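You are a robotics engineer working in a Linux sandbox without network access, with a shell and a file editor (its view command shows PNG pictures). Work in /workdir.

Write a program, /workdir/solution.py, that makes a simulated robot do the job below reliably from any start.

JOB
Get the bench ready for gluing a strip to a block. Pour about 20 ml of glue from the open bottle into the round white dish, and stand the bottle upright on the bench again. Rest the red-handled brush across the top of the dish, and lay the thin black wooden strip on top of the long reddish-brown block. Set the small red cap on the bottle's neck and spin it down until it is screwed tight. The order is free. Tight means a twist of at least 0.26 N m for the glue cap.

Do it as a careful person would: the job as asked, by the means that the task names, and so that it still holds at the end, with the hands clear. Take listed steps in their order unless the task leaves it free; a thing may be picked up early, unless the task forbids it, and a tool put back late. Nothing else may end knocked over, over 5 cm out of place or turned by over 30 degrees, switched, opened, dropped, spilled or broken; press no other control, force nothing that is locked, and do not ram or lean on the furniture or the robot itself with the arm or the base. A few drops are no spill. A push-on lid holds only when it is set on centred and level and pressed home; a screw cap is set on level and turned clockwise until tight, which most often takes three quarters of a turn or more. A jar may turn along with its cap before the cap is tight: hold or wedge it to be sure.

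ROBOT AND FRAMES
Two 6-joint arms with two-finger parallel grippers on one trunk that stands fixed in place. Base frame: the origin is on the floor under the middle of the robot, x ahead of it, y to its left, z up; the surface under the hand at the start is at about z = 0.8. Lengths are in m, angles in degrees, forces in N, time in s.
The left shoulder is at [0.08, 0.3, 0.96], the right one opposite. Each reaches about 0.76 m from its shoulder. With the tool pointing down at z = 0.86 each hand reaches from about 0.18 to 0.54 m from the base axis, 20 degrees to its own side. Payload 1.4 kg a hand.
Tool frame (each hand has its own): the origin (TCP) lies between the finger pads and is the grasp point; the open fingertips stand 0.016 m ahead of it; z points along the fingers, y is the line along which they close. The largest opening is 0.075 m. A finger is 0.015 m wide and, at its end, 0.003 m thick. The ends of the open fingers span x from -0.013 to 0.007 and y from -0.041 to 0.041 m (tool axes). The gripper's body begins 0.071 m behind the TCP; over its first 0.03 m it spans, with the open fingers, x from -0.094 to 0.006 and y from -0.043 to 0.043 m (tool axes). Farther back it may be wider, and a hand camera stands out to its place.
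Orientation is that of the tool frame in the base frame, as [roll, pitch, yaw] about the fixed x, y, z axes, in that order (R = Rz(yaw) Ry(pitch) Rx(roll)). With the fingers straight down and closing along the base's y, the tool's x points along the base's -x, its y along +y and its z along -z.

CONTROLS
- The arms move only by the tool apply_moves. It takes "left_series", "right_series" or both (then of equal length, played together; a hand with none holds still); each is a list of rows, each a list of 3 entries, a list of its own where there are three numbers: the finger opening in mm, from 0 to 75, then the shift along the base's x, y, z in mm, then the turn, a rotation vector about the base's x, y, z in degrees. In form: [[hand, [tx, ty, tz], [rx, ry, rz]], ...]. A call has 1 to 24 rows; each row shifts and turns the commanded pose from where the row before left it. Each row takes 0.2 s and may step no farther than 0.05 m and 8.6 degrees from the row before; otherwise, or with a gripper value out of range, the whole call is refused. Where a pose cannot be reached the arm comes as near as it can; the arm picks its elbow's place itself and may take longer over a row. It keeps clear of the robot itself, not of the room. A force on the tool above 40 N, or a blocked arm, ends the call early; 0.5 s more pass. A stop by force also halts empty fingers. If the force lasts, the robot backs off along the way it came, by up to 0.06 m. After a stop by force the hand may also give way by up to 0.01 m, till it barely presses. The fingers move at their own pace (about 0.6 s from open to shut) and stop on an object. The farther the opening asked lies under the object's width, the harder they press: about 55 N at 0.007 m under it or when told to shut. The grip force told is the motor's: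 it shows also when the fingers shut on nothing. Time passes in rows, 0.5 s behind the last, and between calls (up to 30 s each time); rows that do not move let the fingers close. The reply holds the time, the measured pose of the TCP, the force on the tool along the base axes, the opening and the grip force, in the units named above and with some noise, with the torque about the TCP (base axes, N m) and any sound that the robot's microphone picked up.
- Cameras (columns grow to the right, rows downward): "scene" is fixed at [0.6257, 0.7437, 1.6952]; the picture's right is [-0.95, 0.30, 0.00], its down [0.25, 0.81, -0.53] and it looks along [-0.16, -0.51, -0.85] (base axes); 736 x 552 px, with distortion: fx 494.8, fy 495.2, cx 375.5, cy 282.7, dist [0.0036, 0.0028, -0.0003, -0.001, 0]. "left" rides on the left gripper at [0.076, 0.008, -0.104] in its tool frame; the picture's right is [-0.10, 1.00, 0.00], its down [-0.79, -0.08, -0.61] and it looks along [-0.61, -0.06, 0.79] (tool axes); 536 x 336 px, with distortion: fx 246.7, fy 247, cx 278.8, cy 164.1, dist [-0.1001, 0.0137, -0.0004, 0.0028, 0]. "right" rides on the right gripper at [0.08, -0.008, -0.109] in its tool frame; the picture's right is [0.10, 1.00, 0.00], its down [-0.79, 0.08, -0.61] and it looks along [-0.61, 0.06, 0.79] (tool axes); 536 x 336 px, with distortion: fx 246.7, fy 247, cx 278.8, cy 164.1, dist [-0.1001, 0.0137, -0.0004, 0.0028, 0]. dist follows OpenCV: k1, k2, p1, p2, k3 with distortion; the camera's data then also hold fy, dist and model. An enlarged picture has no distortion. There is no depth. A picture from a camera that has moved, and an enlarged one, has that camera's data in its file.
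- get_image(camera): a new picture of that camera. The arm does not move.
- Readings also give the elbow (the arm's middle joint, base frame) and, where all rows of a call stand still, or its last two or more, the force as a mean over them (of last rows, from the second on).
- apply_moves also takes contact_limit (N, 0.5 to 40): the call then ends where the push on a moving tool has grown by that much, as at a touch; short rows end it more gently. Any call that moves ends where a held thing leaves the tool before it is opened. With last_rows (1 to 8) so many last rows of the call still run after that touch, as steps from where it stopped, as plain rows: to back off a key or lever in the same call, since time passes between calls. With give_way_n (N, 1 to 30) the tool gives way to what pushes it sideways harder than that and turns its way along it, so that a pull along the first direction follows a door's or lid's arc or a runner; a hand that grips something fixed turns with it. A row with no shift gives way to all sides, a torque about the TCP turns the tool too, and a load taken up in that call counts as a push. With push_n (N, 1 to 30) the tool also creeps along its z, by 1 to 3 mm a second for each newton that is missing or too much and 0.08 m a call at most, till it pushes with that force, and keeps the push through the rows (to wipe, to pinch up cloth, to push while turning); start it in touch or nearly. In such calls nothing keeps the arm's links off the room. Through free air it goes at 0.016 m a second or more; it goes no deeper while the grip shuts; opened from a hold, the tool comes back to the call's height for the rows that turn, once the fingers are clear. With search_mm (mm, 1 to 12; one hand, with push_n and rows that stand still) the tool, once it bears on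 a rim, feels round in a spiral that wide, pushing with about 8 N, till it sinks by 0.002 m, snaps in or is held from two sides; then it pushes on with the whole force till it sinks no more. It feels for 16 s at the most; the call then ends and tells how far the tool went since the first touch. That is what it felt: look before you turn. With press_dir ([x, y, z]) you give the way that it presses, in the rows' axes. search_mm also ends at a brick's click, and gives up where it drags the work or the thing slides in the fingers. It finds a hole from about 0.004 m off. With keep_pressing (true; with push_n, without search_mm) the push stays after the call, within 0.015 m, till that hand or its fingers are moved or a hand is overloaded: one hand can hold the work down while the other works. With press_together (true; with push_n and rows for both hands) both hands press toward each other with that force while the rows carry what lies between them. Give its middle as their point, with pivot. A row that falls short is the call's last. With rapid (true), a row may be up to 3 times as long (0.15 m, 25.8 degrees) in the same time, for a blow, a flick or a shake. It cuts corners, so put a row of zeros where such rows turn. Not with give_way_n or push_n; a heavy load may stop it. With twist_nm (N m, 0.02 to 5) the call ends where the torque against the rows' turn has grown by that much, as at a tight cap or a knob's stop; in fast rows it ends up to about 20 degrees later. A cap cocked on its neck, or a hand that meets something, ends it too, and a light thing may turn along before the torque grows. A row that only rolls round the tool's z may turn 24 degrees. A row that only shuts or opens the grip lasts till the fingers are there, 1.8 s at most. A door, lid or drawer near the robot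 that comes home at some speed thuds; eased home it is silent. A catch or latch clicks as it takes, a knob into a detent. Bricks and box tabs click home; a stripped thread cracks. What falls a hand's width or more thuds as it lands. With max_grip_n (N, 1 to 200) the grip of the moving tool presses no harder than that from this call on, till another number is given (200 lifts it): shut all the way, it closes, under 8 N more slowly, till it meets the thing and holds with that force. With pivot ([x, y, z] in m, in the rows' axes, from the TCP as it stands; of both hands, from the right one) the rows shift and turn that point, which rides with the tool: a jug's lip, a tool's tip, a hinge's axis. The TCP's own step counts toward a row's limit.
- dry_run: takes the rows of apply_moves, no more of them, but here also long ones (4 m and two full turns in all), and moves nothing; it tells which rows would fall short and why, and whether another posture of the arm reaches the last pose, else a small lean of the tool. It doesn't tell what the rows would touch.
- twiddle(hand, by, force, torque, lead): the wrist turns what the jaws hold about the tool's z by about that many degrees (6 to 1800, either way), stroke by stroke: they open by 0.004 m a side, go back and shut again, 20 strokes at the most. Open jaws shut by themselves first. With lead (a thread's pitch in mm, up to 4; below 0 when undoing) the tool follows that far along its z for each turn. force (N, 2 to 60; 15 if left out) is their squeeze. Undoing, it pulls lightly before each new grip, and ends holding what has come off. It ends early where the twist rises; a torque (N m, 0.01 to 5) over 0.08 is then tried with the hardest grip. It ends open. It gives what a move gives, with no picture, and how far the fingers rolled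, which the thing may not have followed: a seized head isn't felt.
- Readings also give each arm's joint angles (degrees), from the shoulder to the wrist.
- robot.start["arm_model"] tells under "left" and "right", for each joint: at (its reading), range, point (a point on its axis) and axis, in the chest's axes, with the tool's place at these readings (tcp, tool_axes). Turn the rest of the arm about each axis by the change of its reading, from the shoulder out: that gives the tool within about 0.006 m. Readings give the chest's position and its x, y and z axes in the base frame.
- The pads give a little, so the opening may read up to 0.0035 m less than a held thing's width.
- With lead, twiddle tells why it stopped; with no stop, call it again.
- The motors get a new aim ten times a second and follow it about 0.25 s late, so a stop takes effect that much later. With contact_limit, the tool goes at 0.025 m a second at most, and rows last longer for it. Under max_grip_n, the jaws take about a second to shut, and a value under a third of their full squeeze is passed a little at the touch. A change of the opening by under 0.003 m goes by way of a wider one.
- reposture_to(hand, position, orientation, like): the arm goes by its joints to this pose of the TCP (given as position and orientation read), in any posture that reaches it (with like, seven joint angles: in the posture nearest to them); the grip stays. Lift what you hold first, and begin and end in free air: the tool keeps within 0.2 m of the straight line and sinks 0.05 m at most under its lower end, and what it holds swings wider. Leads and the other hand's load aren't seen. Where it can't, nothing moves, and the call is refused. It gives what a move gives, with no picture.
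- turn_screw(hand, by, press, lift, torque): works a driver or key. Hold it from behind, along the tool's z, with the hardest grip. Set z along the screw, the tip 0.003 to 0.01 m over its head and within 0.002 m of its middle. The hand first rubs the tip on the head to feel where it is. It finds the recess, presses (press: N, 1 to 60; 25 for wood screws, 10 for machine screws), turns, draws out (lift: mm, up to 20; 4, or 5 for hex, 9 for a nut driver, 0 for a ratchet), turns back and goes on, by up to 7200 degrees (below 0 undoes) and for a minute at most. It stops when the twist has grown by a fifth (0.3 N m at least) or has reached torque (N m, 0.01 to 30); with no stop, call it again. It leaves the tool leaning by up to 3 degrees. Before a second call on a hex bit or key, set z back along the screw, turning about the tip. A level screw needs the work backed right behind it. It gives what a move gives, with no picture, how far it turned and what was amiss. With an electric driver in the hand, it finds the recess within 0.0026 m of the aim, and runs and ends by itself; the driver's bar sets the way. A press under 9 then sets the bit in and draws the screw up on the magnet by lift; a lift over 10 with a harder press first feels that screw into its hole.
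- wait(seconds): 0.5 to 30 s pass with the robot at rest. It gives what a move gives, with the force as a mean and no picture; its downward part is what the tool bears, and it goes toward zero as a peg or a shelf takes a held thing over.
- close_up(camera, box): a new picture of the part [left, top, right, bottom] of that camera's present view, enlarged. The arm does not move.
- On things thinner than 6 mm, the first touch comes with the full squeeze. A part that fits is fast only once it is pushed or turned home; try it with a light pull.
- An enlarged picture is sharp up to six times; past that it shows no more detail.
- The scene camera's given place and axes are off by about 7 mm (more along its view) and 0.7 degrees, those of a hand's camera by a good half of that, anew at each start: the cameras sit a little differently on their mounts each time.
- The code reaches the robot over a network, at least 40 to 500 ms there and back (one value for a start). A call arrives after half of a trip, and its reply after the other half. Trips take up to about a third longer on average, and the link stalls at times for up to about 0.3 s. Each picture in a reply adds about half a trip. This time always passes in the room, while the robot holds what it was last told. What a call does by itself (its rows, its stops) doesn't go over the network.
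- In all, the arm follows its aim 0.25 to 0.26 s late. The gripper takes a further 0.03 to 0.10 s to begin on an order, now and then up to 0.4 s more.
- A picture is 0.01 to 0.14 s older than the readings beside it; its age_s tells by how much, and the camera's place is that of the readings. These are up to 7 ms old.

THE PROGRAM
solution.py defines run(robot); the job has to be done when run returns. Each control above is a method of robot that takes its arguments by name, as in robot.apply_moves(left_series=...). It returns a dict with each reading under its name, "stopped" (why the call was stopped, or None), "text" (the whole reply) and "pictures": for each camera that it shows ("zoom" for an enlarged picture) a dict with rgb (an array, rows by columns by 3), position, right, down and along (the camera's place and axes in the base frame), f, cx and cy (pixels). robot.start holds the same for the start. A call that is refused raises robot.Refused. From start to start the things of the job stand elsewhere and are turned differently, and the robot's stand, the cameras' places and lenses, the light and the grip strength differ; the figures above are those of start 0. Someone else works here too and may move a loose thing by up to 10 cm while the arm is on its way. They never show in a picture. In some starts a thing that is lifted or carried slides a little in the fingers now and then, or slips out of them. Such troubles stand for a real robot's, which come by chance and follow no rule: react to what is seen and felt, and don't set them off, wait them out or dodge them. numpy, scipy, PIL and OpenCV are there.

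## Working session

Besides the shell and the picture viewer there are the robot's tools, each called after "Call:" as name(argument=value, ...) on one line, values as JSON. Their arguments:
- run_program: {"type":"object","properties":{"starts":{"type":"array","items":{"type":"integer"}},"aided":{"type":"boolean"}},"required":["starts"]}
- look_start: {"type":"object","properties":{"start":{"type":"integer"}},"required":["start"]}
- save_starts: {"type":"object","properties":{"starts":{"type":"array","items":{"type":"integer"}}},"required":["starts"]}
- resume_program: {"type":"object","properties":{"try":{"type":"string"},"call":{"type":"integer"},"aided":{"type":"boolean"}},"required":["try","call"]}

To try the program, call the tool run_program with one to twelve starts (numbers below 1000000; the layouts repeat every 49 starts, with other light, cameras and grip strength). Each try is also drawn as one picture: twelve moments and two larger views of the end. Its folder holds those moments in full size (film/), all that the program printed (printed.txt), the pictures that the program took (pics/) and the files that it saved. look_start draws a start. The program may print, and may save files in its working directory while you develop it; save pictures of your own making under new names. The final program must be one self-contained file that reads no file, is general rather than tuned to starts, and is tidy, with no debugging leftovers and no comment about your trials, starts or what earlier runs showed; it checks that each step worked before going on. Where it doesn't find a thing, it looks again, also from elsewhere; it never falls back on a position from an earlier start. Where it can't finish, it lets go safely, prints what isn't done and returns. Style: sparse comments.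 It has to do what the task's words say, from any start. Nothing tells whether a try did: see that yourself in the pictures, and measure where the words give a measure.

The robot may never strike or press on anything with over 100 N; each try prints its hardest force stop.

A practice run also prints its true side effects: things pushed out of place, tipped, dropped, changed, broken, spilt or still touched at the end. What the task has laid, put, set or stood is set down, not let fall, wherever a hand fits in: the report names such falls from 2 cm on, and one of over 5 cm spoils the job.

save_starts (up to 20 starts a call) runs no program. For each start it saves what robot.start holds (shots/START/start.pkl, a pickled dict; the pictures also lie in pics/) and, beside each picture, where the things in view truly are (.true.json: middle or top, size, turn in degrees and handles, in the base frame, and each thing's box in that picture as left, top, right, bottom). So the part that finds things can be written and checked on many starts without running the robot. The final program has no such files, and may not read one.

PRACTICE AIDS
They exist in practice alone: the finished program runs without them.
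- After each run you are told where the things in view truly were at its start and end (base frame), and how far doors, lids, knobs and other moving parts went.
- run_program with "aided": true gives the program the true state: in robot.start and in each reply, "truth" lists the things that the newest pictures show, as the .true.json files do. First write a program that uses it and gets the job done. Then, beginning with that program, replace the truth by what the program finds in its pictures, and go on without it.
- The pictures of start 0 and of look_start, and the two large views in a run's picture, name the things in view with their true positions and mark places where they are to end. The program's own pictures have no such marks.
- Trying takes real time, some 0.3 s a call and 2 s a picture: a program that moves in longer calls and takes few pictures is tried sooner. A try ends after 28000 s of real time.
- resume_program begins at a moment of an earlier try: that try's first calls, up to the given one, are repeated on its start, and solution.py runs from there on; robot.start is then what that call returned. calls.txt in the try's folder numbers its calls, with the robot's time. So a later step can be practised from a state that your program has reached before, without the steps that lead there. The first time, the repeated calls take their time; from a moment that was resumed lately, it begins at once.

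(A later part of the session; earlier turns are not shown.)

View /tmp/ends.png

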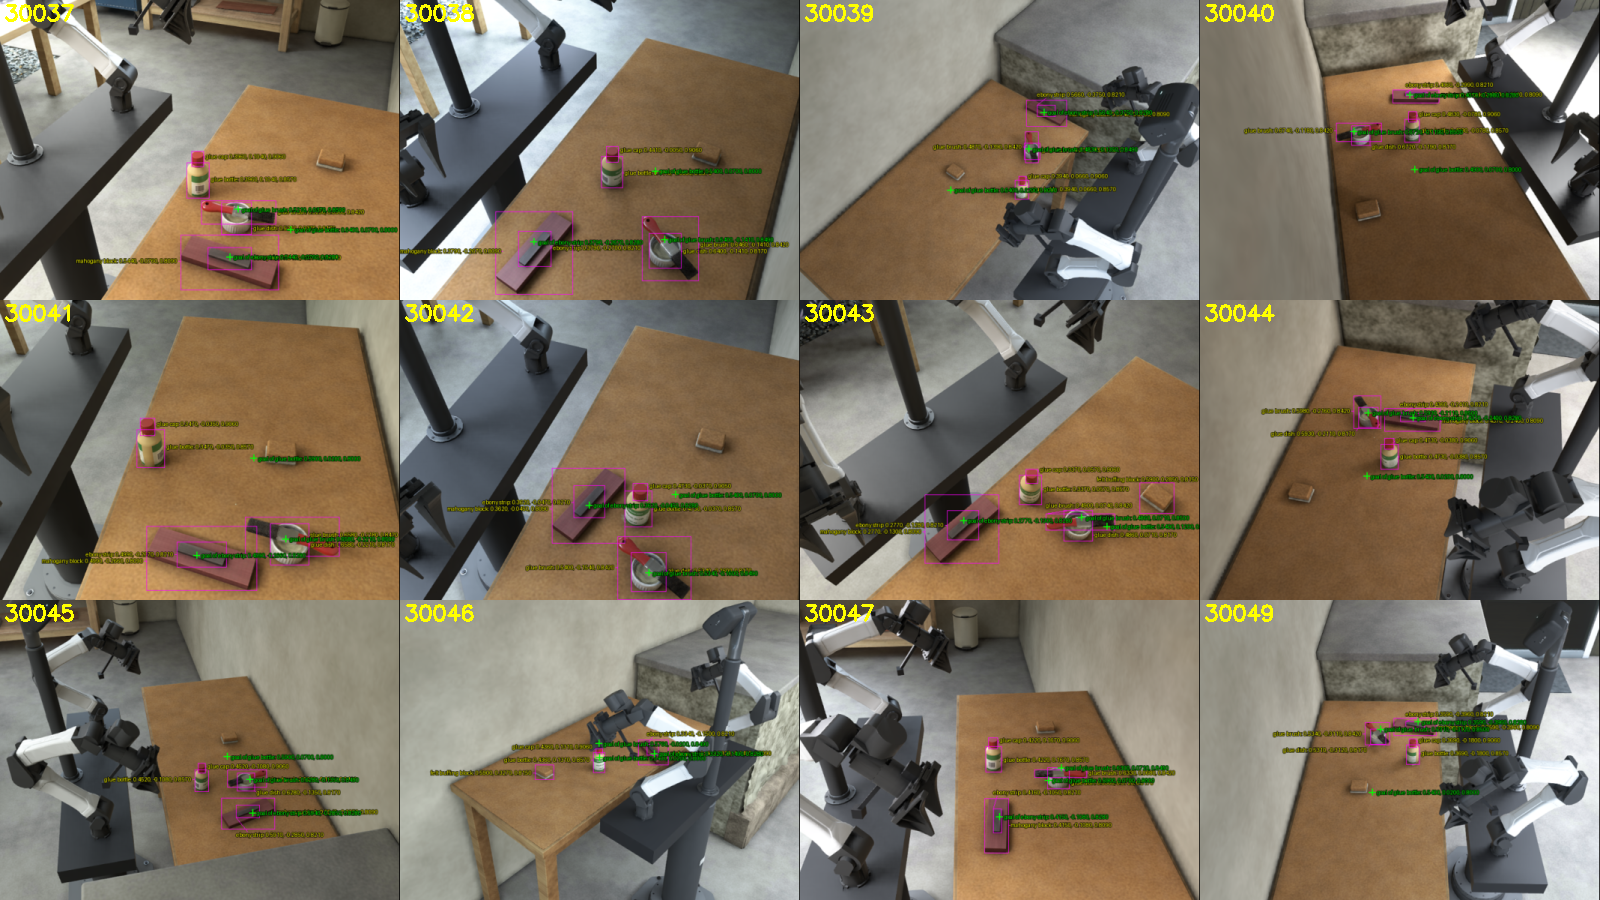

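View /tmp/v.png

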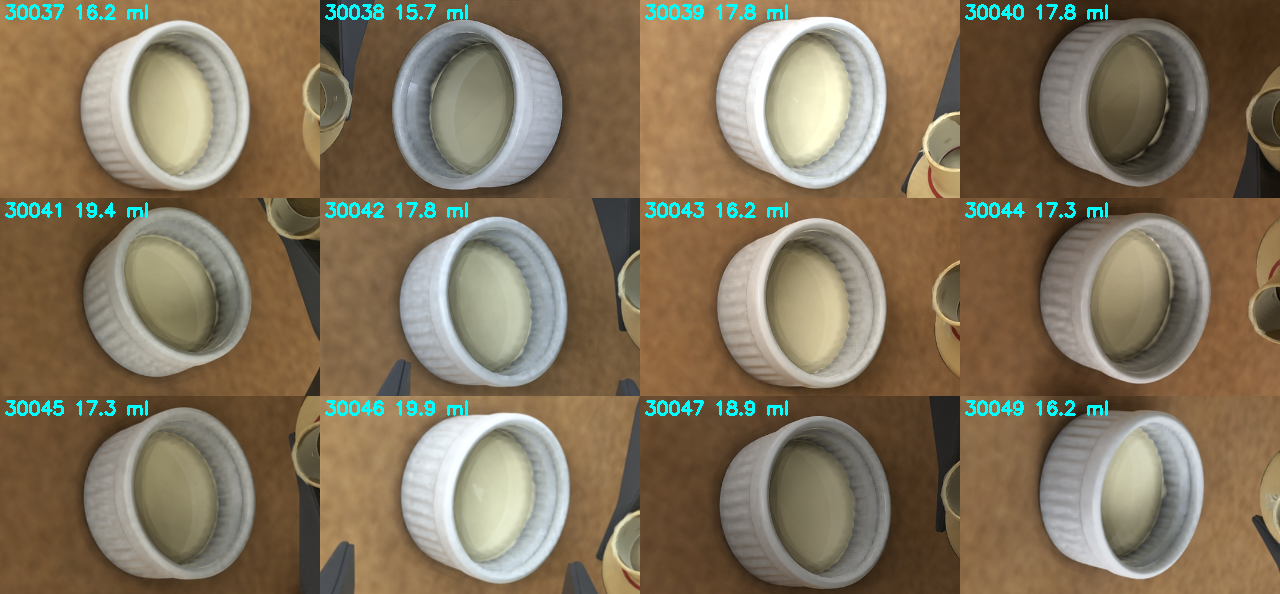

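View /workdir/runs/092_start30047/film.png

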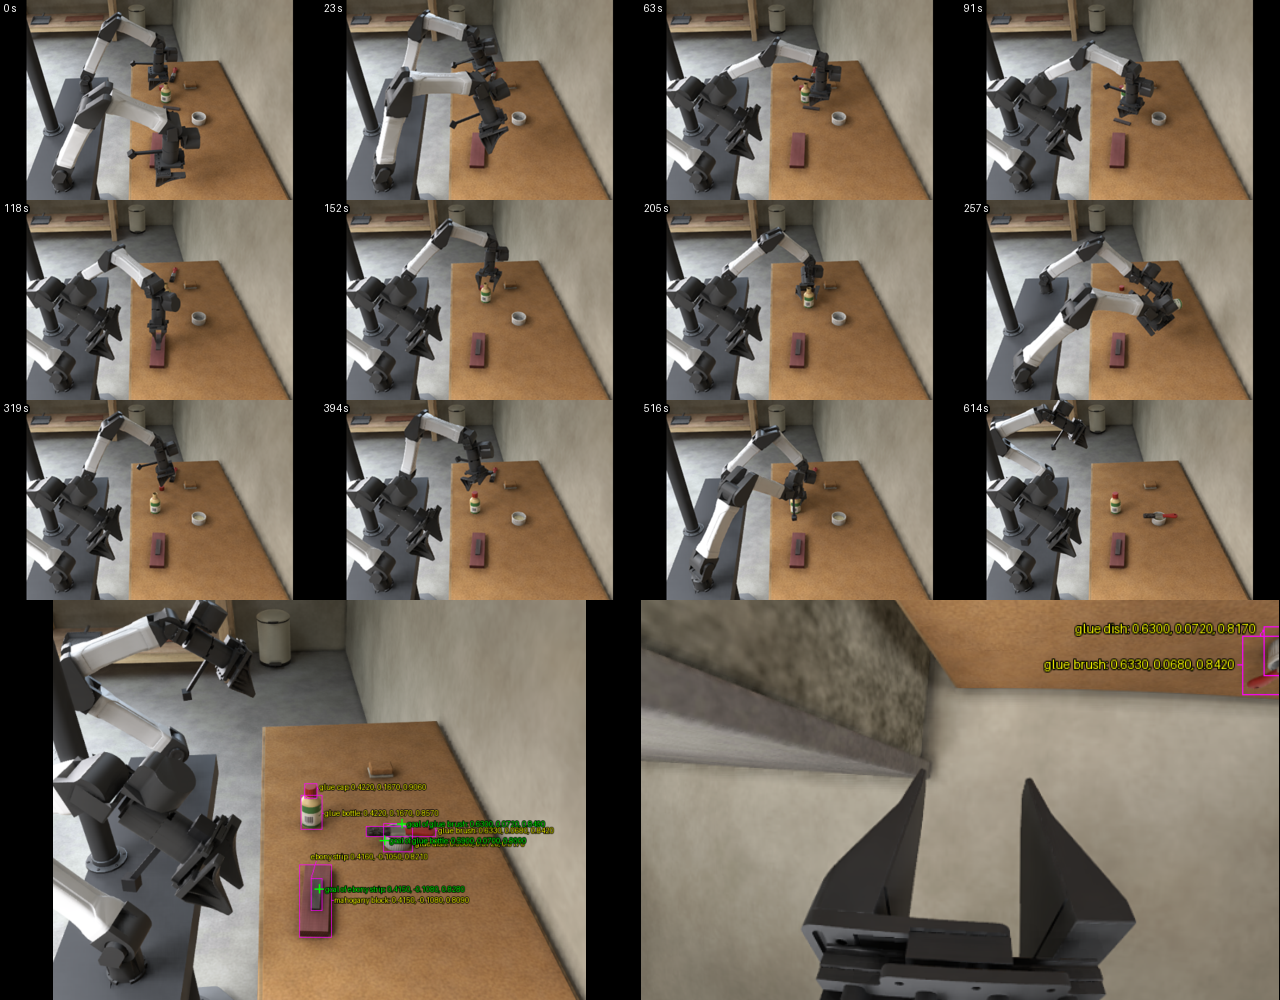

